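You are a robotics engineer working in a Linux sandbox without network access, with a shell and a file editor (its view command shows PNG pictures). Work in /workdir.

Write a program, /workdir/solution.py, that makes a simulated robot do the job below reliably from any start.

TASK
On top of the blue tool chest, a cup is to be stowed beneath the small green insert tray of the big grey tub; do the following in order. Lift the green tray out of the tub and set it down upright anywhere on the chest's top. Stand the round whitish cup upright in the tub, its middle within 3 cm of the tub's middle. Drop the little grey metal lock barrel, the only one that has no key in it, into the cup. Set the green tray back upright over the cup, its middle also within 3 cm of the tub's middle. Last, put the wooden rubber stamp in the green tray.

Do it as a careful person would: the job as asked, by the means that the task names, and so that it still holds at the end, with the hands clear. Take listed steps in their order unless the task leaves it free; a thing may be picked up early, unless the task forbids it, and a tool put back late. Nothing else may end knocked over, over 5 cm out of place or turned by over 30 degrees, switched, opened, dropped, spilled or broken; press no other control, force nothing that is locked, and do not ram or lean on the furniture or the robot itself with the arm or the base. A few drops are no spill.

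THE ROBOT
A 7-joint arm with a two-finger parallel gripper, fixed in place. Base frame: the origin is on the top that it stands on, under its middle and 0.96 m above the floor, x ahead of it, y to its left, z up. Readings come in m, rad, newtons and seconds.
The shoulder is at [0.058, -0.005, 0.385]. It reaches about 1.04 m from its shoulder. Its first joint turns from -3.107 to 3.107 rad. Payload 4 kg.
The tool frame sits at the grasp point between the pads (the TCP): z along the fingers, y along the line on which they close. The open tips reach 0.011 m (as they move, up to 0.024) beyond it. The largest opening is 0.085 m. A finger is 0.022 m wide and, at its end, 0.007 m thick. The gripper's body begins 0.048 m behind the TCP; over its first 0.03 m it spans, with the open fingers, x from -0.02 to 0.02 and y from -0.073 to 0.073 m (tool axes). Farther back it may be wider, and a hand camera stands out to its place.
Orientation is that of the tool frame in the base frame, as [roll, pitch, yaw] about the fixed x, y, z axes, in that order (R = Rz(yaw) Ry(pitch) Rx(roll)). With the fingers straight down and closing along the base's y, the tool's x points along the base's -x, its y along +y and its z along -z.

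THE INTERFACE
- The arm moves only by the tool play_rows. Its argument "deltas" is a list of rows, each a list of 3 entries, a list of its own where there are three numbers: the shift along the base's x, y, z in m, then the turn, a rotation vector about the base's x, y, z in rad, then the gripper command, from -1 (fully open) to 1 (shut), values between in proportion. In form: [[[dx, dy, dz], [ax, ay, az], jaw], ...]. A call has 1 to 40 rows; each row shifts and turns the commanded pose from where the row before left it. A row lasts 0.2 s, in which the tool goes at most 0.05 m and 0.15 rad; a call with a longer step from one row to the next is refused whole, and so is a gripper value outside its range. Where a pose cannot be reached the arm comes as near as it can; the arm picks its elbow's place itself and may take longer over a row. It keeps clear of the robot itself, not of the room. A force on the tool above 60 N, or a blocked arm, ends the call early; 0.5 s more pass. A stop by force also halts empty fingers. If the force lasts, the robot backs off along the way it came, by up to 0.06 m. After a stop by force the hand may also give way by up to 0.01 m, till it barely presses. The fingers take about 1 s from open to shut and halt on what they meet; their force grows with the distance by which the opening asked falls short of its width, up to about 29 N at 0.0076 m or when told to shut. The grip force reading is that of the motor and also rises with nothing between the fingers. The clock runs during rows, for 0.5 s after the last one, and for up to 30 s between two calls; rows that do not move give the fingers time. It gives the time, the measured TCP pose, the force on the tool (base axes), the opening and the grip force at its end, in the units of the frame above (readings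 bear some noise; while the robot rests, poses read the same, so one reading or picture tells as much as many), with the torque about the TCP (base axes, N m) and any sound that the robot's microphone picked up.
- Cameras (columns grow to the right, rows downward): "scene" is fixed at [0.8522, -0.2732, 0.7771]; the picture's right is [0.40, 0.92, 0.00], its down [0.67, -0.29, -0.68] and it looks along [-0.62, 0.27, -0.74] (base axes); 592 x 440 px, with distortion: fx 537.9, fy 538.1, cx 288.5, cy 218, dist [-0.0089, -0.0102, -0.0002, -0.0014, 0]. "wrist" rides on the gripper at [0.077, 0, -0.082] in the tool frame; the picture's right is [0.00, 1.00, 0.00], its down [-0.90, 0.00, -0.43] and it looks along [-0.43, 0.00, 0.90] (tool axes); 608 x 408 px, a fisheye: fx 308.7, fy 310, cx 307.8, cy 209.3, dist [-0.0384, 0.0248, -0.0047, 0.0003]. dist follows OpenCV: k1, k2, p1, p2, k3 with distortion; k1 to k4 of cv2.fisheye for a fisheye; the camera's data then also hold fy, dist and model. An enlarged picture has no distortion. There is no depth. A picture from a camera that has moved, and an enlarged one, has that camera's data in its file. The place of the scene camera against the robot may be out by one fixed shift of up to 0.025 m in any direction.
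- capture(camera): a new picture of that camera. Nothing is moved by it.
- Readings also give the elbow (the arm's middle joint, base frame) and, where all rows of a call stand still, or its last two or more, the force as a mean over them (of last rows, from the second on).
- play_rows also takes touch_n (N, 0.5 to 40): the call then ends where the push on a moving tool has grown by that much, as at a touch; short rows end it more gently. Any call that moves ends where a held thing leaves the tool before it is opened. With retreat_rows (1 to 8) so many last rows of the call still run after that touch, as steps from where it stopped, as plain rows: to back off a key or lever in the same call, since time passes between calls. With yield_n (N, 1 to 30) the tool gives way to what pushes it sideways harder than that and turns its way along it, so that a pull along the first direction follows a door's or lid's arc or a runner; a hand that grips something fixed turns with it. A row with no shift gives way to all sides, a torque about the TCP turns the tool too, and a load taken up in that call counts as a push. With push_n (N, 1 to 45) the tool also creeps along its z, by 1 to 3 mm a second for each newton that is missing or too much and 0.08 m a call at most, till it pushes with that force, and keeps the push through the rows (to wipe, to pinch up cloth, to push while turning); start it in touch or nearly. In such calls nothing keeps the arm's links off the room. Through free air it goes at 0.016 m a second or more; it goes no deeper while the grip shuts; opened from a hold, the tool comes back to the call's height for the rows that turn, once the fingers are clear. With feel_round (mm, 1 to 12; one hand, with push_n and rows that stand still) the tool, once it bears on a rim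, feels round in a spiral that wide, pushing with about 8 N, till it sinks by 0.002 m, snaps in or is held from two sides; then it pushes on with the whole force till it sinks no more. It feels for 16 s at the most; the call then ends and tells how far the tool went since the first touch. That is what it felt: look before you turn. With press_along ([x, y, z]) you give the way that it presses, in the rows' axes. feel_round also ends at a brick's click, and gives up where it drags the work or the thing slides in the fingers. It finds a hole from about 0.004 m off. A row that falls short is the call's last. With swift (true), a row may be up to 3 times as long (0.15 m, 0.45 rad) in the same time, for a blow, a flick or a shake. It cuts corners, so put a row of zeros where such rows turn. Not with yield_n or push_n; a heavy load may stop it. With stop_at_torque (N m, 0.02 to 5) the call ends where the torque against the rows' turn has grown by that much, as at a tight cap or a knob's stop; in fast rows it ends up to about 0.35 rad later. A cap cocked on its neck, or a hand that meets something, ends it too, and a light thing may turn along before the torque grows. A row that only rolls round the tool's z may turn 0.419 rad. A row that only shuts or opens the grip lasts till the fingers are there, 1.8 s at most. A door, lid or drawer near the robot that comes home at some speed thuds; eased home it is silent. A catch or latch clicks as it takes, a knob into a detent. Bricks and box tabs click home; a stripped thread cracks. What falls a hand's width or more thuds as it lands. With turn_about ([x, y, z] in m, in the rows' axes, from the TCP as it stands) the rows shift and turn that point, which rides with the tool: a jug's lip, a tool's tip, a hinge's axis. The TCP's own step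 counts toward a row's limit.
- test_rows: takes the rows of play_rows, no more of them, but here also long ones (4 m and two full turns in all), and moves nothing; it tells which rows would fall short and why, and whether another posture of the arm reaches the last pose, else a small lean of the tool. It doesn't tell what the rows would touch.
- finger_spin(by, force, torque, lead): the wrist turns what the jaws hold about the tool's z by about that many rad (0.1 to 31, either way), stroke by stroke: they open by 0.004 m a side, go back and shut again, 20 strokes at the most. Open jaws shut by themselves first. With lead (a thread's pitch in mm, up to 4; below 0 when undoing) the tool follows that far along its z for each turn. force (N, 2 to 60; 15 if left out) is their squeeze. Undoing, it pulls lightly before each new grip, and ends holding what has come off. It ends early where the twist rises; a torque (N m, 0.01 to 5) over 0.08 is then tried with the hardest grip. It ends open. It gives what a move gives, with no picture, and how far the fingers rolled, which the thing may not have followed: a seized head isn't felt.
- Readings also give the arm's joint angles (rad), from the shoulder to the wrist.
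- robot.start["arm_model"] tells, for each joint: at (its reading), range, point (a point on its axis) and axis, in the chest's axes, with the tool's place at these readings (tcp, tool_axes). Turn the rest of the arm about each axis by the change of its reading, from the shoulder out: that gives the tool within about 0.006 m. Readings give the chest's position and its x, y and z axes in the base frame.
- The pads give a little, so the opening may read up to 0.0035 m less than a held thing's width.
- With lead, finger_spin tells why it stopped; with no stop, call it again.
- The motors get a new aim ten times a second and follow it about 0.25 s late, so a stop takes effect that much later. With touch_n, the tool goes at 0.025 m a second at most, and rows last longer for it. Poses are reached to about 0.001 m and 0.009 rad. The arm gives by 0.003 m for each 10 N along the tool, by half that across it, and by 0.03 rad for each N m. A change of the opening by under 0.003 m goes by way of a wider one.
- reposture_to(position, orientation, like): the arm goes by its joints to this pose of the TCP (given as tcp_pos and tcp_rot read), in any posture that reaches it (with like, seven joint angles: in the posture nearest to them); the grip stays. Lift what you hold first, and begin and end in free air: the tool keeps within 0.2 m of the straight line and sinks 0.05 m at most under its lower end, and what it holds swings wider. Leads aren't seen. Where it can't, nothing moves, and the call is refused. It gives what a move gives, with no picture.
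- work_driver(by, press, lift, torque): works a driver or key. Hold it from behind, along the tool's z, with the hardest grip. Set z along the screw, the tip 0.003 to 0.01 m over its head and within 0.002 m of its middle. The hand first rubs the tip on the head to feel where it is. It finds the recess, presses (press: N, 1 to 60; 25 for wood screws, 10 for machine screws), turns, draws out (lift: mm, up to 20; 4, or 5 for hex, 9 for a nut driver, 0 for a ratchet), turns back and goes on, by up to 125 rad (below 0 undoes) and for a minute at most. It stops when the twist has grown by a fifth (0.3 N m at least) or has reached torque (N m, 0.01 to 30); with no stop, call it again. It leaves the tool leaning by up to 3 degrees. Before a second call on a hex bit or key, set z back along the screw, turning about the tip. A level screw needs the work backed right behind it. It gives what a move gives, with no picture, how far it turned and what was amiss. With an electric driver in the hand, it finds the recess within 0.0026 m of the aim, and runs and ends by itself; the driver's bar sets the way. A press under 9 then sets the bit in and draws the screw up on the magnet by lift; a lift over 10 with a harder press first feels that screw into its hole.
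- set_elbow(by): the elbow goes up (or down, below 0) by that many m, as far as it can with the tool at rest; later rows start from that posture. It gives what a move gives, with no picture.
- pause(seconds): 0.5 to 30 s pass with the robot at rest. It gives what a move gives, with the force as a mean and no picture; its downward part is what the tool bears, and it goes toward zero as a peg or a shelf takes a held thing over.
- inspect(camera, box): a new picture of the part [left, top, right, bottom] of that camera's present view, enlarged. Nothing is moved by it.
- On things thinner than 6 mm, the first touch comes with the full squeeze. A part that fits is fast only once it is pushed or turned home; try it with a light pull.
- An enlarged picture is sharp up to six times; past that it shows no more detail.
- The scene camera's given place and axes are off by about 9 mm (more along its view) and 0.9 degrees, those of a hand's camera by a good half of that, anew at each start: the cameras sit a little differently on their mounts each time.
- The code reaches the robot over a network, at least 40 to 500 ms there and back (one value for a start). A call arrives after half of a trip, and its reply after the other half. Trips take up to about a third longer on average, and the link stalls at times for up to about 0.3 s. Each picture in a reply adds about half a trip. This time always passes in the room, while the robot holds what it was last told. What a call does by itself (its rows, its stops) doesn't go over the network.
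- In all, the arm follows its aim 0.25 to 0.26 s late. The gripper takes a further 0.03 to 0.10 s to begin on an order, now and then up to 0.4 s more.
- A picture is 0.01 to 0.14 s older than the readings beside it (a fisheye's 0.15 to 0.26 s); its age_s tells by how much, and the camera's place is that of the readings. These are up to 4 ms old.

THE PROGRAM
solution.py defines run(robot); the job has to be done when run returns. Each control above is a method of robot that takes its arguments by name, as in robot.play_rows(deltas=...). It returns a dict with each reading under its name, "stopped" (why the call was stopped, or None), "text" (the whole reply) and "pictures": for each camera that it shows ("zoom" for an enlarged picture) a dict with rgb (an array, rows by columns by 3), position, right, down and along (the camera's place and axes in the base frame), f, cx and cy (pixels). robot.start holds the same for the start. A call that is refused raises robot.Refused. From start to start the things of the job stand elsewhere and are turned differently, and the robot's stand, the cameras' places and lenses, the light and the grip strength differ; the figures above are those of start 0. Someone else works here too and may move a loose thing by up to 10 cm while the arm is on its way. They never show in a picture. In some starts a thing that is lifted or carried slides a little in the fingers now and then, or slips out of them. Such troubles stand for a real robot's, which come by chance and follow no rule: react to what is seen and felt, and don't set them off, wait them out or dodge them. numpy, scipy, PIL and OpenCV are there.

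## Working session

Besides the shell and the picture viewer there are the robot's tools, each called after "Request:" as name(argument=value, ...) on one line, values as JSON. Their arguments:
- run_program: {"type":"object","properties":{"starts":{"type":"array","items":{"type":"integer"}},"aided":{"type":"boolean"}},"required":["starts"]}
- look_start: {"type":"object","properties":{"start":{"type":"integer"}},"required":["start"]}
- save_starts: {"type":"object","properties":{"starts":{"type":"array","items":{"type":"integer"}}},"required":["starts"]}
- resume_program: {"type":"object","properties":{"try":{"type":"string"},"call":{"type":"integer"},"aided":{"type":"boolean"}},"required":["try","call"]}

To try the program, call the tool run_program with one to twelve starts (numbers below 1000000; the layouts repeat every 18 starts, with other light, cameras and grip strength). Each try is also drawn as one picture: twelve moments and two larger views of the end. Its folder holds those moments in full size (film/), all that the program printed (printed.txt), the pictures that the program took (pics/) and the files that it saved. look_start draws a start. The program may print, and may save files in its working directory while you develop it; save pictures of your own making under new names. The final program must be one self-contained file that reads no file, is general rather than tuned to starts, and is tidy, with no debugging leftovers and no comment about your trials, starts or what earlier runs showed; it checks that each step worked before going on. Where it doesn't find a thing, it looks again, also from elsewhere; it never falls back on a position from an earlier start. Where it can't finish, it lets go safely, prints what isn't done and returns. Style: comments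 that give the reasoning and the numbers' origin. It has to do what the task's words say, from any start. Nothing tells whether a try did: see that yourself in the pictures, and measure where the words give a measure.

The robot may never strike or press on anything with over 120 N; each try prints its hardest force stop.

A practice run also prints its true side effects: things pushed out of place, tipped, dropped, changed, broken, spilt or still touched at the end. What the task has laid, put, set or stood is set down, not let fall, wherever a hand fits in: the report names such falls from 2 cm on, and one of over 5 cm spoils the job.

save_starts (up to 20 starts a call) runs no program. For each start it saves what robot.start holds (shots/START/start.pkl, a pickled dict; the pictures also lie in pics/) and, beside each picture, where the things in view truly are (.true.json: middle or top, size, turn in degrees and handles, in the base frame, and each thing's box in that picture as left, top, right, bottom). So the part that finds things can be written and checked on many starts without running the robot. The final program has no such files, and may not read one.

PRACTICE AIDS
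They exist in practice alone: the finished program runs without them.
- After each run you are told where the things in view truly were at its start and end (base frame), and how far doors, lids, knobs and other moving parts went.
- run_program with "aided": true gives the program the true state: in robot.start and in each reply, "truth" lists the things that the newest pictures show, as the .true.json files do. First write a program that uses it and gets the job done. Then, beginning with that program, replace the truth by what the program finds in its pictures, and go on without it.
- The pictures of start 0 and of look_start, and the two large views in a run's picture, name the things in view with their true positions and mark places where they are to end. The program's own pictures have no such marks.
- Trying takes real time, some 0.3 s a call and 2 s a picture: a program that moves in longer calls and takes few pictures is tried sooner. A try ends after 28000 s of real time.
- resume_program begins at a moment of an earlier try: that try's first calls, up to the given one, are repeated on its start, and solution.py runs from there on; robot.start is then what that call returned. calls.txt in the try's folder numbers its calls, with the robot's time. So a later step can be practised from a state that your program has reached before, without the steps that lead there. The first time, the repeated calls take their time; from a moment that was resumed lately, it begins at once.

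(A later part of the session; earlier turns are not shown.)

```bash
cd /workdir && ls -la . src dev runs | head -80 && cat src/a_geometry.py
```

```text
.:
total 40
drwxr-xr-x  8 agent agent 4096 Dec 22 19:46 .
drwxr-xr-x 22 root  root  4096 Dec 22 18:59 ..
drwxr-xr-x  2 agent agent 4096 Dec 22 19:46 dev
drwxr-xr-x  2 agent agent 4096 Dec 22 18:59 pics
drwxr-xr-x 22 agent agent 4096 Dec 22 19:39 runs
drwxr-xr-x 20 agent agent 4096 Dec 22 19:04 shots
-rw-r--r--  1 agent agent 4915 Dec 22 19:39 solution.py
drwxr-xr-x  2 agent agent 4096 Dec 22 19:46 src
drwxr-xr-x  3 agent agent 4096 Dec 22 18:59 start0

dev:
total 80
drwxr-xr-x 2 agent agent  4096 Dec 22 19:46 .
drwxr-xr-x 8 agent agent  4096 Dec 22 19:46 ..
-rw-r--r-- 1 agent agent  5503 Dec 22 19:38 aided_v1.py
-rw-r--r-- 1 agent agent   314 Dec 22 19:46 build.py
-rw-r--r-- 1 agent agent  2006 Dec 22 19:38 cal0.py
-rw-r--r-- 1 agent agent  1757 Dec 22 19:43 col.py
-rw-r--r-- 1 agent agent  1449 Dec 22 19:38 geo.py
-rw-r--r-- 1 agent agent   997 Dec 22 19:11 grid.py
-rw-r--r-- 1 agent agent   781 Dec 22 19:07 mont.py
-rw-r--r-- 1 agent agent  1279 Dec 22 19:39 mounts.pkl
-rw-r--r-- 1 agent agent  1030 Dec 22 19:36 slides.py
-rw-r--r-- 1 agent agent 27764 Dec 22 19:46 sol.py
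-rw-r--r-- 1 agent agent  1444 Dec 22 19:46 t1.py

runs:
total 88
drwxr-xr-x 22 agent agent 4096 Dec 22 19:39 .
drwxr-xr-x  8 agent agent 4096 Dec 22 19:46 ..
drwxr-xr-x  4 agent agent 4096 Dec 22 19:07 002_start0
drwxr-xr-x  4 agent agent 4096 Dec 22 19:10 003_start0
drwxr-xr-x  4 agent agent 4096 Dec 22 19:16 004_start0
drwxr-xr-x  4 agent agent 4096 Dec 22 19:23 005_start0
drwxr-xr-x  4 agent agent 4096 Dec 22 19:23 005_start1
drwxr-xr-x  4 agent agent 4096 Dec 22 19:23 005_start3
drwxr-xr-x  4 agent agent 4096 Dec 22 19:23 005_start5
drwxr-xr-x  4 agent agent 4096 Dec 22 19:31 006_start1
drwxr-xr-x  4 agent agent 4096 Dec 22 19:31 006_start10
drwxr-xr-x  4 agent agent 4096 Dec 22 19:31 006_start11
drwxr-xr-x  4 agent agent 4096 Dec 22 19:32 006_start12
drwxr-xr-x  4 agent agent 4096 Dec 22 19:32 006_start13
drwxr-xr-x  4 agent agent 4096 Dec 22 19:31 006_start14
drwxr-xr-x  4 agent agent 4096 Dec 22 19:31 006_start2
drwxr-xr-x  4 agent agent 4096 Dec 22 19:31 006_start4
drwxr-xr-x  4 agent agent 4096 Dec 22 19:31 006_start6
drwxr-xr-x  4 agent agent 4096 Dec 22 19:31 006_start7
drwxr-xr-x  4 agent agent 4096 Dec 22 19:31 006_start8
drwxr-xr-x  4 agent agent 4096 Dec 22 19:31 006_start9
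drwxr-xr-x  4 agent agent 4096 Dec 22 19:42 007_start5

src:
total 40
drwxr-xr-x 2 agent agent  4096 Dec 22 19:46 .
drwxr-xr-x 8 agent agent  4096 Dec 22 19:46 ..
-rw-r--r-- 1 agent agent  8870 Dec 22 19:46 a_geometry.py
-rw-r--r-- 1 agent agent 18894 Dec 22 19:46 b_seeing.py
"""Stow a cup, with the lock barrel in it, under the green tray of the grey tub; the stamp goes on top.

The hand camera does all the seeing. It is first calibrated against the tub's rim; then the
outlines of the things are fitted to colour masks, on the chest and again in the hand. Each round
looks at the whole top, takes the first step that does not hold yet, and does it with a grip that
has been checked for room against all that was seen. A thing that was moved or has slipped out is
thus simply the next round's work.

Lengths are in m and angles in rad. A pose is a 4 x 4 matrix in the base frame, whose z = 0 is the
chest's top; a thing's own frame sits at the middle of its bounding box, with z up when it stands.
"""
import itertools

import cv2
import numpy as np
from scipy.spatial import cKDTree
from scipy.spatial.transform import Rotation

X, Y, Z = np.eye(3)


# ---------------------------------------------------------------- geometry

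def turn(vector):
    return Rotation.from_rotvec(vector).as_matrix()


def turn_vector(matrix):
    return Rotation.from_matrix(matrix).as_rotvec()


def pose(place=(0, 0, 0), axes=np.eye(3)):
    matrix = np.eye(4)
    matrix[:3, :3], matrix[:3, 3] = axes, place
    return matrix


def level(place, yaw=0.0):
    return pose(place, turn(yaw * Z))


def shifted(at, by):
    return pose(at[:3, 3] + by, at[:3, :3])


def apply(at, points):
    return points @ at[:3, :3].T + at[:3, 3]


def within(at, points):
    """The points in the frame of that pose."""
    return (points - at[:3, 3]) @ at[:3, :3]


def wrap(angle, period=2 * np.pi):
    return (angle + period / 2) % period - period / 2


def yaw_of(at):
    return np.arctan2(at[1, 0], at[0, 0])


def tilt_of(at):
    return np.arccos(np.clip(at[2, 2], -1, 1))


def gap_xy(first, second):
    return np.linalg.norm(first[:2, 3] - second[:2, 3])


def ring(z, half_x, half_y, corner, step=0.003):
    """Evenly spaced points round a rectangle with round corners (a circle if all three are equal)."""
    angle = (np.arange(32) // 8 * 7 + np.arange(32) % 8) * np.pi / 14
    points = np.c_[np.repeat([1, -1, -1, 1], 8) * (half_x - corner) + corner * np.cos(angle),
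                   np.repeat([1, 1, -1, -1], 8) * (half_y - corner) + corner * np.sin(angle),
                   np.full(32, z)]
    return along_loop(points, step)


def along_loop(points, step):
    loop = np.vstack([points, points[:1]])
    length = np.r_[0, np.cumsum(np.linalg.norm(np.diff(loop, axis=0), axis=1))]
    at = np.linspace(0, length[-1], max(12, int(length[-1] / step)), endpoint=False)
    return np.stack([np.interp(at, length, column) for column in loop.T], axis=1)


def outside_by(points, half_x, half_y, corner):
    """Signed distance in x and y from a rectangle with round corners; below 0 inside."""
    beyond = np.abs(points[..., :2]) - [half_x - corner, half_y - corner]
    return np.linalg.norm(np.maximum(beyond, 0), axis=-1) + np.minimum(beyond.max(axis=-1), 0) - corner


def skin(profile, step):
    """Points on the surface that joins the rings (z, half x, half y, corner radius) of a profile."""
    rings = [ring(*profile[0], step)]
    for lower, upper in zip(np.array(profile), np.array(profile[1:])):
        count = int(np.ceil(np.linalg.norm((upper - lower)[:3]) / step))
        rings += [ring(*(lower + (upper - lower) * k / count), step) for k in range(1, count + 1)]
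    return np.vstack(rings)


def lathe(*rows):
    return [(z, radius, radius, radius) for z, radius in rows]


class Shape:
    """A thing as convex parts (for its outline in a picture) and as a skin of points (for room).

    Profiles count z from the thing's foot; `lining` goes on from the last ring, down the inside.
    """

    def __init__(self, height, parts, lining=()):
        foot = height / 2 * Z
        self.height = height
        self.hulls = [np.vstack([ring(*row, 0.004) for row in part]) - foot for part in parts]
        self.corners = np.vstack(self.hulls)
        self.radius = np.linalg.norm(self.corners, axis=1).max()
        # 4 mm is finer than the 7 mm of a finger tip, so no finger fits between the points unnoticed.
        self.skin = np.vstack([skin(part, 0.004) for part in parts[:-1]]
                              + [skin(parts[-1] + list(lining), 0.004)]) - foot

    def lowest(self, at):
        return apply(at, self.corners)[:, 2].min()

    def highest(self, at):
        return apply(at, self.corners)[:, 2].max()


# The things' sizes, measured in enlarged side views. Tub and tray have a lip and flared walls.
TUB_RIM, TUB_MOUTH = (0.154, 0.104, 0.025), (0.146, 0.096, 0.0177)
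TUB_HEIGHT, FLOOR = 0.1, 0.004  # tub, tray and cup all have a floor 4 mm thick
CUP_RADIUS = 0.04
TUB = Shape(TUB_HEIGHT, [[(0, 0.142, 0.092, 0.015), (0.094, 0.15, 0.1, 0.021), (0.095, *TUB_RIM), (0.1, *TUB_RIM)]],
            [(0.1, *TUB_MOUTH), (FLOOR, 0.138, 0.088, 0.01)])
SHAPES = {
    "tray": Shape(0.035, [[(0, 0.063, 0.043, 0.007), (0.004, 0.0665, 0.0465, 0.009),
                           (0.031, 0.072, 0.052, 0.012), (0.035, 0.072, 0.052, 0.012)]],
                  [(0.035, 0.067, 0.047, 0.008), (FLOOR, 0.063, 0.043, 0.005), (FLOOR, 0.022, 0.002, 0.002)]),
    "cup": Shape(0.06, [lathe((0, 0.036), (0.01, CUP_RADIUS), (0.06, CUP_RADIUS))],
                 lathe((0.06, 0.037), (FLOOR, 0.036), (FLOOR, 0.002))),
    "stamp": Shape(0.078, [[(0, 0.03, 0.015, 0.001), (0.005, 0.031, 0.016, 0.002), (0.021, 0.031, 0.016, 0.002),
                            (0.022, 0.016, 0.002, 0.002)],
                           lathe((0.022, 0.0085), (0.034, 0.007)), lathe((0.034, 0.007), (0.049, 0.0085)),
                           lathe((0.049, 0.0085), (0.063, 0.015), (0.071, 0.0135), (0.076, 0.008), (0.078, 0.002))]),
    "barrel": Shape(0.033, [lathe((0, 0.003), (0.003, 0.007), (0.033, 0.007))]),
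}
BARREL_RADIUS = 0.007
# The chest's top inside its blue lip, and that lip's width and height.
CHEST_HALF, LIP_WIDTH, LIP_HEIGHT = (0.328, 0.218), 0.01, 0.012
LIP = skin([(0.002, *CHEST_HALF, 0.001), (LIP_HEIGHT, *CHEST_HALF, 0.001),
            (LIP_HEIGHT, CHEST_HALF[0] + LIP_WIDTH, CHEST_HALF[1] + LIP_WIDTH, 0.001)], 0.005)
# The robot's own stand, fixed in the base frame: round foot, mounting plate, the arm's column, a post.
STAND_PARTS = [skin(lathe((0, 0.11), (0.03, 0.11), (0.07, 0.09)), 0.008),
               skin([(0.07, 0.105, 0.17, 0.001), (0.1, 0.105, 0.17, 0.001), (0.1, 0.04, 0.1, 0.001)], 0.008)
               + [0.015, 0.04, 0],
               skin(lathe((0.1, 0.05), (0.44, 0.06)), 0.012) + [0.06, 0, 0],
               skin(lathe((0.1, 0.035), (0.44, 0.035)), 0.012) + [-0.04, 0.17, 0]]


# ---------------------------------------------------------------- the hand

FULL_OPENING = 0.085


def tip_reach(opening):
    """How far the tips stand beyond the TCP: they swing on links 57 mm long, 24 mm out when shut."""
    return 0.024 - 0.057 + np.sqrt(0.057 ** 2 - (opening / 2 - 0.006) ** 2)


def hand_boxes(opening):
    """The hand as boxes [low corner, high corner] in the tool frame, measured in side views.

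    The first four are the two finger tips (pad and backing), the rest stays off the things.
    """
    half, tip = opening / 2, tip_reach(opening)
    knuckle = 0.065 + 0.008 * min(1, opening / 0.06)
    ankle = half + 0.033
    sided = [(0.011, half, half + 0.0075, tip - 0.0375, tip),
             (0.008, half + 0.002, half + 0.0135, tip - 0.042, tip - 0.006),
             (0.0195, half + 0.001, ankle, tip - 0.056, tip - 0.04),
             (0.0195, half * 0.7, (2 * ankle + knuckle) / 3, tip - 0.066, tip - 0.056),
             (0.0195, half * 0.4, (ankle + 2 * knuckle) / 3, tip - 0.078, tip - 0.066)]
    boxes = [[(-x, min(side * inner, side * outer), back), (x, max(side * inner, side * outer), front)]
             for x, inner, outer, back, front in sided for side in (1, -1)]
    boxes += [[(-0.02, -knuckle, -0.1), (0.02, knuckle, tip - 0.078)],
              [(-0.02, -0.025, -0.1), (0.02, 0.025, -0.048)],  # palm
              [(-0.038, -0.038, -0.15), (0.038, 0.038, -0.1)],  # coupling
              [(-0.057, -0.022, -0.126), (-0.03, 0.022, -0.085)],  # connector box
              [(0.038, -0.015, -0.13), (0.1, 0.015, -0.085)],  # hand camera
              [(-0.047, -0.047, -0.33), (0.082, 0.047, -0.138)]]  # wrist with its sensor head
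    return np.array(boxes)


def box_corners(boxes):
    picks = np.array(list(itertools.product((0, 1), repeat=3)))
    return boxes[:, picks, np.arange(3)]


def box_distance(boxes, points):
    """The least distance of any of the points from any of the boxes; below 0 inside."""
    if not len(points):
        return np.inf
    beyond = np.maximum(boxes[:, None, 0] - points, points - boxes[:, None, 1])
    deepest = beyond.max(axis=2).min()
    return deepest if deepest < 0 else np.sqrt((np.maximum(beyond, 0) ** 2).sum(axis=2).min())
```

```bash
cd /workdir && cat src/b_seeing.py
```

```text
# ---------------------------------------------------------------- pictures

def sample(image, pixels):
    pixels = np.atleast_2d(pixels.astype(np.float32))
    grid = pixels[None] if pixels.ndim == 2 else pixels
    values = cv2.remap(image, grid[..., 0], grid[..., 1], cv2.INTER_LINEAR)
    return values[0] if pixels.ndim == 2 else values


def grown(mask, by):
    return cv2.dilate(mask.astype(np.uint8), cv2.getStructuringElement(cv2.MORPH_ELLIPSE, (2 * by + 1,) * 2)) > 0


def loop_normals(pixels):
    """Outward unit normals of a closed curve in a picture."""
    tangent = np.roll(pixels, -1, axis=0) - np.roll(pixels, 1, axis=0)
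    normal = tangent[:, ::-1] * [1, -1] / (np.linalg.norm(tangent, axis=1, keepdims=True) + 1e-9)
    return normal if np.sum(normal * (pixels - pixels.mean(axis=0))) > 0 else -normal


class View:
    """One picture of the hand camera, with the tool's pose and opening at that moment."""

    def __init__(self, picture, tool, opening, mount):
        self.picture, self.tool, self.opening = picture, tool, opening
        self.rgb = cv2.GaussianBlur(picture["rgb"].astype(np.float32), (0, 0), 0.7)
        self.brightness = np.log(self.rgb.mean(axis=2) + 4)
        self.remount(mount)

    def remount(self, mount):
        """Correct the camera's given pose by a shift and a turn (six numbers) in its own axes."""
        u, _, vt = np.linalg.svd(np.c_[self.picture["right"], self.picture["down"], self.picture["along"]])
        self.place = np.asarray(self.picture["position"]) + u @ vt @ mount[:3]
        self.axes = u @ vt @ turn(mount[3:])

    def project(self, points):
        lens, local = self.picture, (points - self.place) @ self.axes
        off_axis = np.hypot(local[..., 0], local[..., 1]) + 1e-12
        angle = np.minimum(np.arctan2(off_axis, local[..., 2]), 1.6)
        k1, k2, k3, k4 = lens["dist"][:4]
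        square = angle ** 2
        scale = angle * (1 + square * (k1 + square * (k2 + square * (k3 + square * k4)))) / off_axis
        return np.stack([lens["cx"] + lens["f"] * scale * local[..., 0],
                         lens["cy"] + lens["fy"] * scale * local[..., 1]], axis=-1)

    def rays(self, pixels):
        lens = self.picture
        flat = cv2.fisheye.undistortPoints(
            np.asarray(pixels, float).reshape(-1, 1, 2),
            np.array([[lens["f"], 0, lens["cx"]], [0, lens["fy"], lens["cy"]], [0, 0, 1]]),
            np.asarray(lens["dist"][:4], float)).reshape(-1, 2)
        rays = np.c_[flat, np.ones(len(flat))] @ self.axes.T
        return rays / np.linalg.norm(rays, axis=1, keepdims=True)

    def on_plane(self, pixels, z):
        rays = self.rays(pixels)
        return self.place + rays * ((z - self.place[2]) / np.minimum(rays[:, 2], -1e-3))[:, None]

    def slopes(self, points, normals):
        """How many pixels each point's image goes along its normal for a metre along x, y and z."""
        here = self.project(points)
        return np.stack([((self.project(points + 1e-4 * axis) - here) * normals).sum(axis=1) / 1e-4
                         for axis in (X, Y, Z)], axis=1)

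    def hull_loop(self, points, step=0.002):
        """The points of a convex body that form its outline from here, in order."""
        rays = points - self.place
        rays /= np.linalg.norm(rays, axis=1, keepdims=True)
        ahead = rays.mean(axis=0) / np.linalg.norm(rays.mean(axis=0))
        side = np.cross(ahead, self.axes[:, 1] + 0.01 * self.axes[:, 0])
        flat = rays @ np.c_[side, np.cross(ahead, side)] / np.maximum(rays @ ahead, 0.05)[:, None]
        order = cv2.convexHull((flat * 1000).astype(np.float32), returnPoints=False)[:, 0]
        return along_loop(points[order], step)

    def filled(self, loops):
        mask = np.zeros(self.brightness.shape, np.uint8)
        for loop in loops:
            cv2.fillPoly(mask, [np.round(self.project(loop) * 8).astype(np.int32)], 1, shift=3)
        return mask > 0

    def covered_by(self, bodies):
        return self.filled([self.hull_loop(body, 0.005) for body in bodies])

    def find_clear_part(self):
        """The pixels that show the room: not the black corners, the picture's border or the fingers."""
        rows, columns = np.indices(self.brightness.shape)
        self.clear = np.hypot(columns - self.picture["cx"], rows - self.picture["cy"]) < self.picture["f"]
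        self.clear[[0, 1, -2, -1]] = self.clear[:, [0, 1, -2, -1]] = False
        fingers = apply(self.tool, box_corners(hand_boxes(self.opening)[:12]))
        self.clear &= ~grown(self.covered_by(fingers), 4)

    def sees(self, pixels):
        return sample(self.clear.astype(np.float32), pixels) > 0.99

    def top_map(self, image, z, xs, ys):
        """The image as it would lie on the plane at height z: one row for each y, one column for each x."""
        pixels = self.project(np.stack([*np.meshgrid(xs, ys), np.full((len(ys), len(xs)), z)], axis=-1))
        return sample(image.astype(np.float32), pixels), self.sees(pixels)

    def find_hues(self, grey):
        """Hues as logarithms of colour ratios against the tub's grey, which takes out light and cast."""
        red, green, blue = np.moveaxis(np.log((self.rgb + 4) / (grey + 4)), 2, 0)
        self.warmth, self.greenness = red - blue, green - (red + blue) / 2

    def sort_pixels(self, tub, chest):
        """Make a mask for each coloured thing. Each limit lies about halfway between two surfaces:

        greenness is 0.3 on the tray and under 0.08 on all else; warmth is 0.4 on the stamp's wood, 0.17
        on the room's floor, -0.06 to 0.03 in the tub, -0.13 on the cup and under -0.5 on the blue lip.
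        The cup has the mat's hue, but is at least half as bright again.
        """
        self.tub = tub
        self.on_tub = self.covered_by([apply(tub, TUB.corners)])
        stand = grown(self.covered_by([part[::7] for part in STAND_PARTS[:2]]), 4)
        top = self.filled([apply(chest, ring(0, *CHEST_HALF, 0.001, 0.01))])
        self.on_mat = top & ~self.on_tub & ~stand & self.clear
        self.on_top = self.on_mat | (self.on_tub & self.clear)
        green = self.greenness > 0.13
        mat = self.brightness[self.on_mat & ~green]
        self.mat_brightness = np.percentile(mat, 40) if mat.size > 2000 else np.median(self.brightness) - 0.8
        wood = (self.warmth > 0.28) & (self.brightness > self.mat_brightness)
        white = ((self.warmth < np.where(self.on_tub, -0.095, -0.06)) & (self.warmth > -0.3) & ~grown(green, 1)
                 & (self.brightness > self.mat_brightness + 0.4) & self.on_top)
        self.masks = {name: cv2.morphologyEx((mask & self.clear).astype(np.uint8), cv2.MORPH_OPEN, np.ones((3, 3)))
                      for name, mask in (("tray", green), ("stamp", wood), ("cup", white))}
        # The cup's rim shows as a thin line that is brighter than both its sides.
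        self.ridges = cv2.morphologyEx(self.brightness, cv2.MORPH_TOPHAT, np.ones((7, 7)))

    def hidden_by_tub(self, points):
        local, eye = within(self.tub, points), within(self.tub, self.place)
        rim = TUB_HEIGHT / 2
        to_rim = (eye - local) * ((rim - local[:, 2]) / np.maximum(eye[2] - local[:, 2], 1e-3))[:, None]
        inside = outside_by(local, *TUB_MOUTH) < 0
        behind_wall = outside_by(local + to_rim, *TUB_MOUTH) > -0.002
        behind_tub = np.min([outside_by(local + k * to_rim, *TUB_RIM) for k in (0.3, 0.6, 1)], axis=0) < 0.002
        return (local[:, 2] < rim) & np.where(inside, behind_wall, behind_tub)


# ---------------------------------------------------------------- tub, chest and the camera's mount

MAP_STEP = 0.0025
MAP_X, MAP_Y = np.arange(-0.3, 0.9, MAP_STEP), np.arange(-0.6, 0.6, MAP_STEP)  # all that is in easy reach


def best_match(layers, points, weights_at, yaws):
    """Slide and turn a pattern of points over top maps; gives the level pose where it scores highest."""
    half = int(np.linalg.norm(points[:, :2], axis=1).max() / MAP_STEP) + 2
    best = (-np.inf, None)
    for yaw in yaws:
        cells = np.round(points @ turn(yaw * Z).T / MAP_STEP).astype(int) + half
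        score = 0
        for layer, weights in zip(layers, weights_at(yaw)):
            pattern = np.zeros((2 * half + 1,) * 2, np.float32)
            np.add.at(pattern, (cells[:, 1], cells[:, 0]), weights)
            score = score + cv2.filter2D(layer, -1, pattern, borderType=cv2.BORDER_CONSTANT)
        row, column = np.unravel_index(score.argmax(), score.shape)
        if score[row, column] > best[0]:
            best = (score[row, column], level((MAP_X[column], MAP_Y[row], 0), yaw))
    return best[1]


def search_tub(views):
    """The rough pose of the tub: where edges run the right way all round a rim of its size and height."""
    layers = np.zeros((2, len(MAP_Y), len(MAP_X)), np.float32)
    for view in views:
        image, seen = view.top_map(view.brightness, TUB_HEIGHT, MAP_X, MAP_Y)
        slope = cv2.Sobel(image, -1, 1, 0) + 1j * cv2.Sobel(image, -1, 0, 1)
        # Doubling the angle makes an edge count alike whichever of its sides is the bright one.
        edge = slope ** 2 / (np.abs(slope) ** 2 + 0.2 ** 2) * ~grown(~seen, 2)
        layers += [cv2.GaussianBlur(part.astype(np.float32), (0, 0), 1.2) for part in (edge.real, edge.imag)]
    rim = ring(0, *np.mean([TUB_RIM, TUB_MOUTH], axis=0))
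    facing = np.arctan2(*loop_normals(rim[:, :2]).T[::-1])
    found = best_match(layers, rim, lambda yaw: (np.cos(2 * (facing + yaw)), np.sin(2 * (facing + yaw))),
                       np.radians(np.arange(-90, 90, 3)))
    return shifted(found, TUB_HEIGHT / 2 * Z)


def fit_tub(views, tub, mount, calibrate):
    """Fit the rim's two edges to the pictures. Gives the tub, the mount and the share of edge points met.

    With `calibrate` the camera's mount is fitted as well. Views at different turns of the hand tell
    the two apart, since an error of the mount turns with the hand while the tub stays.
    """
    edges = [(ring(TUB_HEIGHT / 2, *TUB_RIM, 0.005), -1), (ring(TUB_HEIGHT / 2, *TUB_MOUTH, 0.005), 1)]
    # The mount is off by some 5 mm and half a degree; the tub's x, y and yaw are free.
    stiffness = 1 / np.array([0.005] * 3 + [0.009] * 3 + [1] * 3) * ([1] * 9 if calibrate else [1e6] * 6 + [1] * 3)
    for reach in (12, 10, 7, 5, 3, 3, 3):
        steps = np.arange(-reach, reach + 0.1, 0.5)
        slopes, misses, looked_at = [np.zeros((0, 9))], [np.zeros(0)], 0
        for view, (edge, sign) in itertools.product(views, edges):
            points = apply(tub, edge)
            pixels = view.project(points)
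            normals = loop_normals(pixels)
            lines = pixels[:, None] + steps[:, None] * normals[:, None]
            # The rim faces the light, so it is brighter than what lies on either side of it.
            rise = sign * np.gradient(sample(view.brightness, lines), 0.5, axis=1)
            peak = rise.argmax(axis=1)
            seen = view.sees(lines).all(axis=1)
            met = seen & (rise.max(axis=1) > 0.025) & (peak > 0) & (peak < len(steps) - 1)
            looked_at += seen.sum()
            slope = view.slopes(points, normals)[met]
            slopes.append(np.c_[-slope @ view.axes, -np.cross(points[met] - view.place, slope) @ view.axes,
                                slope[:, :2], np.cross(points[met] - tub[:3, 3], slope)[:, 2]])
            misses.append(steps[peak[met]])
        slope, miss = np.vstack(slopes), np.concatenate(misses)
        weight = 1 / (1 + (miss / (reach / 4)) ** 2)
        change = np.linalg.solve(slope.T @ (slope * weight[:, None]) + np.diag(stiffness ** 2),
                                 slope.T @ (miss * weight) - calibrate * stiffness ** 2 * np.r_[mount, 0, 0, 0])
        mount = mount + change[:6]
        tub = level(tub[:3, 3] + [*change[6:8], 0], yaw_of(tub) + change[8])
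        for view in views:
            view.remount(mount)
    return tub, mount, np.sum(np.abs(miss) < 1.1) / max(looked_at, 100)


def tub_grey(views, tub):
    """The colour of the tub's inner walls, high up where nothing stands before them."""
    wall = apply(tub, np.vstack([ring(z, 0.143, 0.093, 0.015) for z in (0.025, 0.035)]))
    colours = []
    for view in views:
        pixels = view.project(wall)
        colours.append(sample(view.rgb, pixels)[view.sees(pixels)])
    return np.median(np.vstack(colours), axis=0)


def search_chest(views):
    """The chest's top, from its blue lip."""
    blue = sum(np.prod(view.top_map(view.warmth < -0.45, LIP_HEIGHT, MAP_X, MAP_Y), axis=0) for view in views)
    lip = ring(0, CHEST_HALF[0] + LIP_WIDTH / 2, CHEST_HALF[1] + LIP_WIDTH / 2, 0.001)
    layers = [cv2.GaussianBlur(blue.astype(np.float32), (0, 0), 1.5)]
    rough = best_match(layers, lip, lambda yaw: [1], np.radians(np.arange(-90, 90, 3)))
    return best_match(layers, lip, lambda yaw: [1], yaw_of(rough) + np.radians(np.arange(-2, 2.1, 0.5)))


# ---------------------------------------------------------------- tray, cup and stamp

# How far a fit may plausibly move from its first guess: x, y, z and the turns about them.
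RESTING = np.array([0.1, 0.1, 1e-5, 1e-5, 1e-5, 1])
FREE = np.array([0.1, 0.1, 0.1, 1, 1, 1])
# In the hand (tool axes) a thing can slide along the pads and swing about the line between them.
GRIPPED = np.array([0.004, 0.001, 0.008, 0.03, 0.15, 0.02])
CUP_RIM = ring(0.03, *[CUP_RADIUS - 0.0006] * 3, 0.003)


class Sighting:
    """What one view shows of one thing near a place: its mask there and the mask's true border."""

    def __init__(self, view, name, near, radius):
        self.view, self.name, self.shape = view, name, SHAPES[name]
        ball = near + radius * np.vstack([ring(z, *[np.sqrt(1 - z * z)] * 3, 0.5) for z in (-0.9, -0.5, 0, 0.5, 0.9)])
        ball[:, 2] = np.minimum(ball[:, 2], view.place[2] - 0.02)
        count, labels, stats, _ = cv2.connectedComponentsWithStats(view.masks[name] * view.covered_by([ball]))
        areas = stats[1:, cv2.CC_STAT_AREA]
        self.mask = np.isin(labels, 1 + np.flatnonzero(areas > max(60, 0.15 * areas.max(initial=0)))).astype(np.uint8)
        loops, _ = cv2.findContours(self.mask, cv2.RETR_EXTERNAL, cv2.CHAIN_APPROX_NONE)
        cv2.drawContours(self.mask, loops, -1, 1, -1)
        # Where the mask ends at a finger, at the tub's rim or at another thing, it may just be hidden.
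        others = [mask for other, mask in view.masks.items() if other != name]
        self.unknown = grown(~(view.on_top if name == "cup" else view.clear), 2)
        self.unknown |= grown(cv2.morphologyEx(np.max(others, axis=0), cv2.MORPH_OPEN, np.ones((5, 5))), 2) & (self.mask == 0)
        border = np.vstack([loop[:, 0] for loop in loops] + [np.zeros((0, 2), int)])
        border = border[~grown(self.unknown, 2)[border[:, 1], border[:, 0]]]
        if len(border) and near[2] < TUB_HEIGHT:
            at_rim = outside_by(within(view.tub, view.on_plane(border, TUB_HEIGHT)), *TUB_RIM)
            border = border[(at_rim > 0.004) | (at_rim < -0.011)]
        self.border = border[::max(1, len(border) // 120)].astype(float)

    def outline(self, at):
        """Points on the thing's outline at that pose, their pixels and the outward normals there."""
        loops = [self.view.hull_loop(apply(at, hull)) for hull in self.shape.hulls]
        images = [self.view.project(loop) for loop in loops]
        normals = [loop_normals(image) for image in images]
        free = [np.all([((image[:, None] - images[k][::3]) * normals[k][::3]).sum(axis=2).max(axis=1) > -0.5
                        for k in range(len(images)) if k != part] + [np.ones(len(image), bool)], axis=0)
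                for part, image in enumerate(images)]
        return [np.vstack(parts)[np.concatenate(free)] for parts in (loops, images, normals)]

    def misses(self, at, reach):
        """Model points, their normals in the picture, and by how many pixels the picture lies off them."""
        points, pixels, normals = self.outline(at)
        distance, nearest = cKDTree(pixels).query(self.border)
        # Border pixels lie half a pixel inside the true edge.
        miss = ((self.border - pixels[nearest]) * normals[nearest]).sum(axis=1) + 0.5
        miss = np.where(distance > np.abs(miss) + 4, np.sign(miss) * distance, miss)
        points, normals = points[nearest], normals[nearest]
        if self.name == "cup" and within(at, self.view.place)[2] > 0.04:
            rim = apply(at, CUP_RIM)
            pixels = self.view.project(rim)
            across, steps = loop_normals(pixels), np.arange(-reach, reach + 0.1, 0.5)
            lines = pixels[:, None] + steps[:, None] * across[:, None]
            ridge = sample(self.view.ridges, lines)
            seen = self.view.sees(lines).all(axis=1) & ~self.view.hidden_by_tub(rim)
            off = np.where(ridge.max(axis=1) > 0.05, steps[ridge.argmax(axis=1)], np.inf)
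            points, normals = np.vstack([points, rim[seen]]), np.vstack([normals, across[seen]])
            miss = np.r_[miss, off[seen]]
        return points, normals, miss

    def support(self, at):
        """Of the thing's surface points that should show, how many fall on its mask, and how many are there."""
        points = apply(at, self.shape.skin[::7])
        pixels = self.view.project(points)
        shown = (sample((~self.unknown).astype(np.float32), pixels) > 0.99) & ~self.view.hidden_by_tub(points)
        return np.sum(sample(grown(self.mask, 2).astype(np.float32), pixels)[shown] > 0.5), shown.sum()


def fit_thing(sightings, guess, spread, axes=np.eye(3), reaches=(24, 16, 12, 8, 6, 4, 3, 3)):
    """Draw the thing's outline onto the masks' borders. Gives its pose and a quality from 0 to 1."""
    at, basis = guess, np.kron(np.eye(2), axes)
    stiffness = basis @ np.diag(spread ** -2.0) @ basis.T
    for reach in reaches:
        normal = stiffness + np.diag([1e3] * 3 + [10] * 3) * reach  # damping, for what a view leaves open
        pull = -stiffness @ np.r_[at[:3, 3] - guess[:3, 3], turn_vector(at[:3, :3] @ guess[:3, :3].T)]
        for sighting in sightings:
            points, normals, miss = sighting.misses(at, reach)
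            slope = sighting.view.slopes(points, normals)
            slope = np.c_[slope, np.cross(points - at[:3, 3], slope)]
            weight = 1 / (1 + (miss / (reach / 3)) ** 2)
            normal += slope.T @ (slope * weight[:, None])
            pull += slope.T @ (np.where(weight > 0, miss, 0) * weight)
        change = np.linalg.solve(normal, pull)
        at = pose(at[:3, 3] + change[:3], turn(change[3:]) @ at[:3, :3])
    return at, fit_quality(sightings, at)


def fit_quality(sightings, at):
    miss = np.concatenate([sighting.misses(at, 4)[2] for sighting in sightings])
    on_mask, shown = np.sum([sighting.support(at) for sighting in sightings], axis=0)
    if len(miss) < 25 or shown < 10:
        return 0.0
    return np.mean(1 / (1 + (miss / 2.5) ** 4)) * on_mask / shown
```

```bash
cd /workdir && cat dev/t1.py dev/build.py dev/mont.py dev/aided_v1.py; cat solution.py
```

```text
import sys,pickle,glob,time; sys.path.insert(0,'dev')
from sol import *
from mont import mont
N={'tray':'parts tray','cup':'spare pot','barrel':'torn-seal barrel','stamp':'rubber stamp','tub':'key tote','chest':'tool chest top'}
def truth(e,n):
    t=[t for t in e['truth'] if t['name']==N[n]]
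    return t[0] if t else None
def mk(e,mount):
    l=e['last']; v=View(e['pic'],pose(l['tcp_pos'],Rotation.from_euler('xyz',l['tcp_rot']).as_matrix()),l['width'],mount); v.find_clear_part(); return v
def setup(d):
    L=pickle.load(open(d+'/log.pkl','rb'))
    V=[mk(e,np.zeros(6)) for e in L[:3]]
    t0=time.time(); tub=search_tub(V[1:2]); t1=time.time()
    r=tub.copy()
    tub,mount,q=fit_tub(V,tub,np.zeros(6),True)
    grey=tub_grey(V,tub)
    for v in V: v.find_clear_part(); v.find_hues(grey)
    t2=time.time(); chest=search_chest(V); t3=time.time()
    t=truth(L[0],'tub'); c=np.array(t.get('centre',t.get('top')))
    print(d[5:],'rough',np.round((r[:2,3]-c[:2])*1000),'tub',np.round((tub[:2,3]-c[:2])*1000,1),round(np.degrees(yaw_of(tub)),1),'q',round(q,2),'mount',np.round(mount[:3]*1000,1),np.round(np.degrees(mount[3:]),2),'chest',np.round((chest[:2,3]-truth(L[0],'chest')['top'][:2])*1000),round(np.degrees(yaw_of(chest)),1),'t %.1f %.1f %.1f'%(t1-t0,t2-t1,t3-t2))
    return tub,mount,grey,chest
if __name__=='__main__':
    S={d:setup(d) for d in sorted(glob.glob('runs/00[56]_*'))}
    pickle.dump(S,open('dev/setups.pkl','wb'))
import glob,sys
s=''.join(open(f).read() for f in sorted(glob.glob('/workdir/src/*.py')))
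open('/workdir/dev/sol.py','w').write(s)
if len(sys.argv)>1:
    if sys.argv[1]!='final': s+=open('/workdir/dev/hook.py').read().replace('FAULTS = None','FAULTS = '+sys.argv[1])
    open('/workdir/solution.py','w').write(s)
import sys,cv2,numpy as np
def mont(ims,cols=3,w=608,h=440,labels=None):
    out=[]
    for i,im in enumerate(ims):
        s=min(w/im.shape[1],h/im.shape[0]); im=cv2.resize(im,None,fx=s,fy=s,interpolation=cv2.INTER_AREA if s<1 else cv2.INTER_CUBIC)
        c=np.zeros((h,w,3),np.uint8); c[:im.shape[0],:im.shape[1]]=im[:h,:w]
        if labels: cv2.putText(c,labels[i],(5,18),0,0.55,(0,0,255),2)
        out.append(c)
    while len(out)%cols: out.append(np.zeros((h,w,3),np.uint8))
    return np.vstack([np.hstack(out[i:i+cols]) for i in range(0,len(out),cols)])
if __name__=='__main__':
    cols=int(sys.argv[1]); w=int(sys.argv[2]); h=int(sys.argv[3]); fs=sys.argv[4:]
    cv2.imwrite('/tmp/m.png',mont([cv2.imread(f) for f in fs],cols,w,h,[f.split('/')[-1][:-4] for f in fs]))
import numpy as np, pickle
F=open('log.txt','w')
def print(*a): F.write(' '.join(map(str,a))+'\n'); F.flush()
from scipy.spatial.transform import Rotation as Rot
def down(psi):
    return Rot.from_euler('xyz',[np.pi,0,psi]).as_matrix()
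NAMES={'parts tray':'tray','spare pot':'cup','torn-seal barrel':'barrel','rubber stamp':'stamp','key tote':'tub'}
def wrap(a,period=2*np.pi): return (a+period/2)%period-period/2
class A:
    def __init__(s,robot):
        s.r=robot; s.last=robot.start; s.w=0.085; s.log=[]; s.T={}
        s.p=np.array(s.last['tcp_pos']); s.psi=np.pi*np.sign(s.last['joint angles'][6])
        s.note(robot.start)
    def note(s,r):
        for t in r['truth']:
            if t['name'] in NAMES: s.T[NAMES[t['name']]]=t
    def c(s,n): return np.array(s.T[n].get('centre',s.T[n].get('top')))
    def go(s,p,psi=None,v=0.03,still=3,**kw):
        psi=s.psi if psi is None else psi
        d=np.array(p)-s.p; w=np.array([0,0,psi-s.psi])
        n=int(max(1,np.ceil(np.linalg.norm(d)/v),np.ceil(np.linalg.norm(w)/0.14)))
        jaw=1-2*s.w/0.085
        rows=[[list(d/n),list(w/n),jaw]]*n+[[[0,0,0],[0,0,0],jaw]]*still
        s.p=np.array(p,float); s.psi=psi
        for i in range(0,len(rows),40):
            s.last=l=s.r.play_rows(deltas=rows[i:i+40],**kw)
            if l['stopped']:
                s.p=np.array(l['tcp_pos']); s.psi+=wrap(l['tcp_rot'][2]-s.psi)
                print('STOP',l['stopped'],{k:v for k,v in l.items() if k not in ('text','truth','pictures','elbow','chest position','chest axes','joint angles','stopped')}); break
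        if 0: print('  go',np.round(p,3),round(psi,2),'err',np.round(np.array(l['tcp_pos'])-p,4),'w',l['width'],l['gripper_force'],l.get('mean force'),l['wrist_torque'],[k for k in l if 'sound' in k or 'hear' in k])
    def grip(s,w):
        s.w=w; s.go(s.p,still=7)
    def look(s,tag,scene=False):
        r=s.r.capture(camera='wrist'); s.note(r)
        e=dict(tag=tag,pic=r['pictures']['wrist'],truth=r['truth'],last={k:v for k,v in s.last.items() if k not in('truth','pictures')})
        if scene:
            r=s.r.capture(camera='scene'); s.note(r); e['scene']=r['pictures']['scene']; e['truth']=e['truth']+r['truth']
        s.log.append(e)
        print('LOOK',tag,' '.join(f"{n}:{t.get('centre')},{t['yaw']},{t.get('tilt')}" for n,t in s.T.items() if n in tag or tag=='end'),'| tcp',s.last['tcp_pos'],'w',s.last['width'],s.last['gripper_force'])
def run(robot):
    a=A(robot)
    try: job(a)
    finally: pickle.dump(a.log,open('log.pkl','wb'))
def job(a):
    a.go([0.38,-0.05,0.32],a.psi/2); a.look('survey')
    a.go([0.38,-0.05,0.32],0); a.look('survey')
    a.go([0.38,-0.05,0.32],-np.pi/2); a.look('survey',True)
    tub=a.c('tub')
    def hover(name,f,z):
        for i in range(4):
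            c=a.c(name); p,psi=f()
            a.go([a.p[0],a.p[1],max(a.p[2],0.16)]); a.go([p[0],p[1],0.16],psi); a.look('hover '+name)
            if np.linalg.norm(a.c(name)-c)>0.003: continue
            a.go([p[0],p[1],z],psi); a.look('near '+name)
            if np.linalg.norm(a.c(name)-c)<0.003: break
        return p
    def tray_g():
        y=wrap(np.radians(a.T['tray']['yaw']),np.pi)
        return a.c('tray')+side[0]*0.066*np.array([np.cos(y),np.sin(y),0]),y-np.pi/2
    side=[1]
    def take_tray():
        a.w=0.03
        def g():
            c=a.c('tray'); side[0]=-1 if abs(c[1]-tub[1])<0.1 and c[0]>tub[0]+0.008 else 1
            return tray_g()
        p=hover('tray',g,0.075)
        z=a.T['tray']['foot_top_z'][0]+0.031
        a.go([p[0],p[1],z],v=0.01,touch_n=6)
        a.grip(0); a.look('gripped tray')
        a.go([p[0],p[1],z+0.02],v=0.01); a.look('lifted tray')
        a.go([p[0],p[1],0.17],v=0.02); a.look('held tray',True)
    def put(xy,z,psi,name,w):
        a.go([xy[0],xy[1],a.p[2]],psi,v=0.02); a.look('carried '+name)
        a.go([xy[0],xy[1],z+0.04],v=0.02); a.look('low '+name)
        a.go([xy[0],xy[1],z-0.01],v=0.003,touch_n=3,still=0); a.go(a.p); a.look('touched '+name)
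        a.grip(w); a.look('released '+name)
        a.go([xy[0],xy[1],0.2],v=0.02); a.look('after '+name)
    take_tray()
    put([0.33+side[0]*0.066,tub[1]-0.185],0.034,-np.pi/2,'tray',0.03)
    a.w=0.03
    p=hover('cup',lambda:(a.c('cup')+[0.039,0,0],-np.pi/2),0.095)
    a.go([p[0],p[1],0.048],v=0.01,touch_n=6); a.grip(0); a.look('gripped cup')
    a.go([p[0],p[1],0.068],v=0.01); a.look('lifted cup')
    a.go([p[0],p[1],0.19],v=0.02); a.look('held cup',True)
    put(tub+[0.039,0,0],0.057,-np.pi/2,'cup',0.03)
    a.w=0.04
    p=hover('barrel',lambda:(a.c('barrel'),wrap(np.radians(a.T['barrel']['yaw'])+0.6,np.pi)-0.6),0.05)
    a.go([p[0],p[1],0.0255],v=0.01,touch_n=6); a.grip(0); a.look('gripped barrel')
    a.go([p[0],p[1],0.16],v=0.02); a.look('held barrel',True)
    c=a.c('cup')
    a.go([c[0],c[1],0.16],0,v=0.02); a.look('carried barrel')
    a.go([c[0],c[1],0.045],v=0.01,touch_n=4); a.look('low barrel')
    a.grip(0.024); a.go([c[0],c[1],0.2]); a.look('after barrel')
    a.go([c[0]-0.077,c[1],0.14]); a.look('after barrel')
    a.go([c[0]-0.077,c[1],0.18])
    take_tray()
    c=a.c('cup')
    put(c+[side[0]*0.066,0,0],0.098,-np.pi/2,'tray',0.03)
    a.w=0.06
    p=hover('stamp',lambda:(a.c('stamp'),wrap(np.radians(a.T['stamp']['yaw'])+0.6,np.pi)-0.6),0.11)
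    a.go([p[0],p[1],0.057],v=0.01,touch_n=6); a.grip(0); a.look('gripped stamp')
    a.go([p[0],p[1],0.2],v=0.02); a.look('held stamp',True)
    put(c,0.06+0.067,0,'stamp',0.06)
    a.go([0.38,-0.05,0.32],0); a.look('end',True)
import numpy as np, pickle
F=open('log.txt','w')
def print(*a): F.write(' '.join(map(str,a))+'\n'); F.flush()
from scipy.spatial.transform import Rotation as Rot
def down(psi):
    return Rot.from_euler('xyz',[np.pi,0,psi]).as_matrix()
NAMES={'parts tray':'tray','spare pot':'cup','torn-seal barrel':'barrel','rubber stamp':'stamp','key tote':'tub'}
def wrap(a,period=2*np.pi): return (a+period/2)%period-period/2
class A:
    def __init__(s,robot):
        s.r=robot; s.last=robot.start; s.w=0.085; s.log=[]; s.T={}
        s.p=np.array(s.last['tcp_pos']); s.psi=np.pi*np.sign(s.last['joint angles'][6])
        s.note(robot.start)
    def note(s,r):
        for t in r['truth']:
            if t['name'] in NAMES: s.T[NAMES[t['name']]]=t
    def c(s,n): return np.array(s.T[n].get('centre',s.T[n].get('top')))
    def go(s,p,psi=None,v=0.03,still=3,**kw):
        psi=s.psi if psi is None else psi
        d=np.array(p)-s.p; w=np.array([0,0,psi-s.psi])
        n=int(max(1,np.ceil(np.linalg.norm(d)/v),np.ceil(np.linalg.norm(w)/0.14)))
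        jaw=1-2*s.w/0.085
        rows=[[list(d/n),list(w/n),jaw]]*n+[[[0,0,0],[0,0,0],jaw]]*still
        s.p=np.array(p,float); s.psi=psi
        for i in range(0,len(rows),40):
            s.last=l=s.r.play_rows(deltas=rows[i:i+40],**kw)
            if l['stopped']:
                s.p=np.array(l['tcp_pos']); s.psi+=wrap(l['tcp_rot'][2]-s.psi)
                print('STOP',l['stopped'],{k:v for k,v in l.items() if k not in ('text','truth','pictures','elbow','chest position','chest axes','joint angles','stopped')}); break
        if 0: print('  go',np.round(p,3),round(psi,2),'err',np.round(np.array(l['tcp_pos'])-p,4),'w',l['width'],l['gripper_force'],l.get('mean force'),l['wrist_torque'],[k for k in l if 'sound' in k or 'hear' in k])
    def grip(s,w):
        s.w=w; s.go(s.p,still=7)
    def look(s,tag,scene=False):
        r=s.r.capture(camera='wrist'); s.note(r)
        e=dict(tag=tag,pic=r['pictures']['wrist'],truth=r['truth'],last={k:v for k,v in s.last.items() if k not in('truth','pictures')})
        if scene:
            r=s.r.capture(camera='scene'); s.note(r); e['scene']=r['pictures']['scene']; e['truth']=e['truth']+r['truth']
        s.log.append(e)
        print('LOOK',tag,' '.join(f"{n}:{t.get('centre')},{t['yaw']},{t.get('tilt')}" for n,t in s.T.items() if n in tag or tag=='end'),'| tcp',s.last['tcp_pos'],'w',s.last['width'],s.last['gripper_force'])
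def run(robot):
    a=A(robot)
    try: job(a)
    finally: pickle.dump(a.log,open('log.pkl','wb'))

def job(a):
    def zoom(tag,P,half):
        r=a.r.capture(camera='wrist'); k=r['pictures']['wrist']
        c=(np.array(P)-k['position'])@np.c_[k['right'],k['down'],k['along']]; rr=np.hypot(c[0],c[1]); t=np.arctan2(rr,c[2])
        u,v=k['cx']+k['f']*t*c[0]/rr,k['cy']+k['f']*t*c[1]/rr
        z=a.r.inspect(camera='wrist',box=[int(max(0,u-half)),int(max(0,v-half)),int(min(608,u+half)),int(min(408,v+half))])
        a.log.append(dict(tag=tag,pic=z['pictures']['zoom'],wide=k,truth=r['truth']))
    def side(tag,P,half):
        k=a.r.start['pictures']['scene']
        c=(np.array(P)-k['position'])@np.c_[k['right'],k['down'],k['along']]
        u,v=k['cx']+k['f']*c[0]/c[2],k['cy']+k['f']*c[1]/c[2]
        z=a.r.inspect(camera='scene',box=[int(u-half),int(v-half),int(u+half),int(v+half)])
        a.log.append(dict(tag=tag,pic=z['pictures']['zoom'],truth=z['truth']))
    a.go([0.38,-0.05,0.32],a.psi/2); a.look('survey')
    a.go([0.38,-0.05,0.32],0); a.look('survey')
    a.go([0.30,0.0,0.25],0); a.look('stand')
    a.go([0.28,-0.15,0.25],-0.6); a.look('stand')
    a.go([0.28,-0.15,0.2],-1.2); a.look('stand')
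    a.go([0.30,0.15,0.25],0.8); a.look('stand')
    a.go([0.38,-0.05,0.32],-np.pi/2); a.look('survey',True)
    k=a.r.start['pictures']['scene']; down_=k['down']; 
    def show(tag,half):
        # hold the thing so that the scene camera sees it from the side
        p=k['position']+0.4*k['along']; a.go([0.45,-0.15,0.35],-np.pi/2); R0=down(a.psi)
        z=down_/np.linalg.norm(down_)
        for x in (-k['along'],-k['right']):
            x=x-z*(x@z); x/=np.linalg.norm(x); R=np.c_[x,np.cross(z,x),z]
            w=Rot.from_matrix(R@R0.T).as_rotvec(); d=p-a.p
            a.r.play_rows(deltas=[[list(d/20),list(w/20),1]]*20+[[[0,0,0],[0,0,0],1]]*4)
            side(tag,p+0.02*z,half)
            a.r.play_rows(deltas=[[list(-d/20),list(-w/20),1]]*20+[[[0,0,0],[0,0,0],1]]*4)
    for name,off,psi,z,w,half in (('stamp',[0,0,0],None,0.08,0.06,80),('cup',[0.039,0,0],-np.pi/2,0.065,0.03,130),('tray',[0.066,0,0],-np.pi/2,0.04,0.03,190)):
        c=a.c(name)+off
        if psi is None: psi=wrap(np.radians(a.T['stamp']['yaw'])+0.6,np.pi)-0.6
        a.w=w; a.go([c[0],c[1],0.2],psi); a.go([c[0],c[1],z],v=0.02); a.grip(0); a.go([c[0],c[1],0.25])
        show(name,half)
        a.go([c[0],c[1],0.25],psi); a.go([c[0],c[1],z+0.01]); a.grip(w); a.go([c[0],c[1],0.25])
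```

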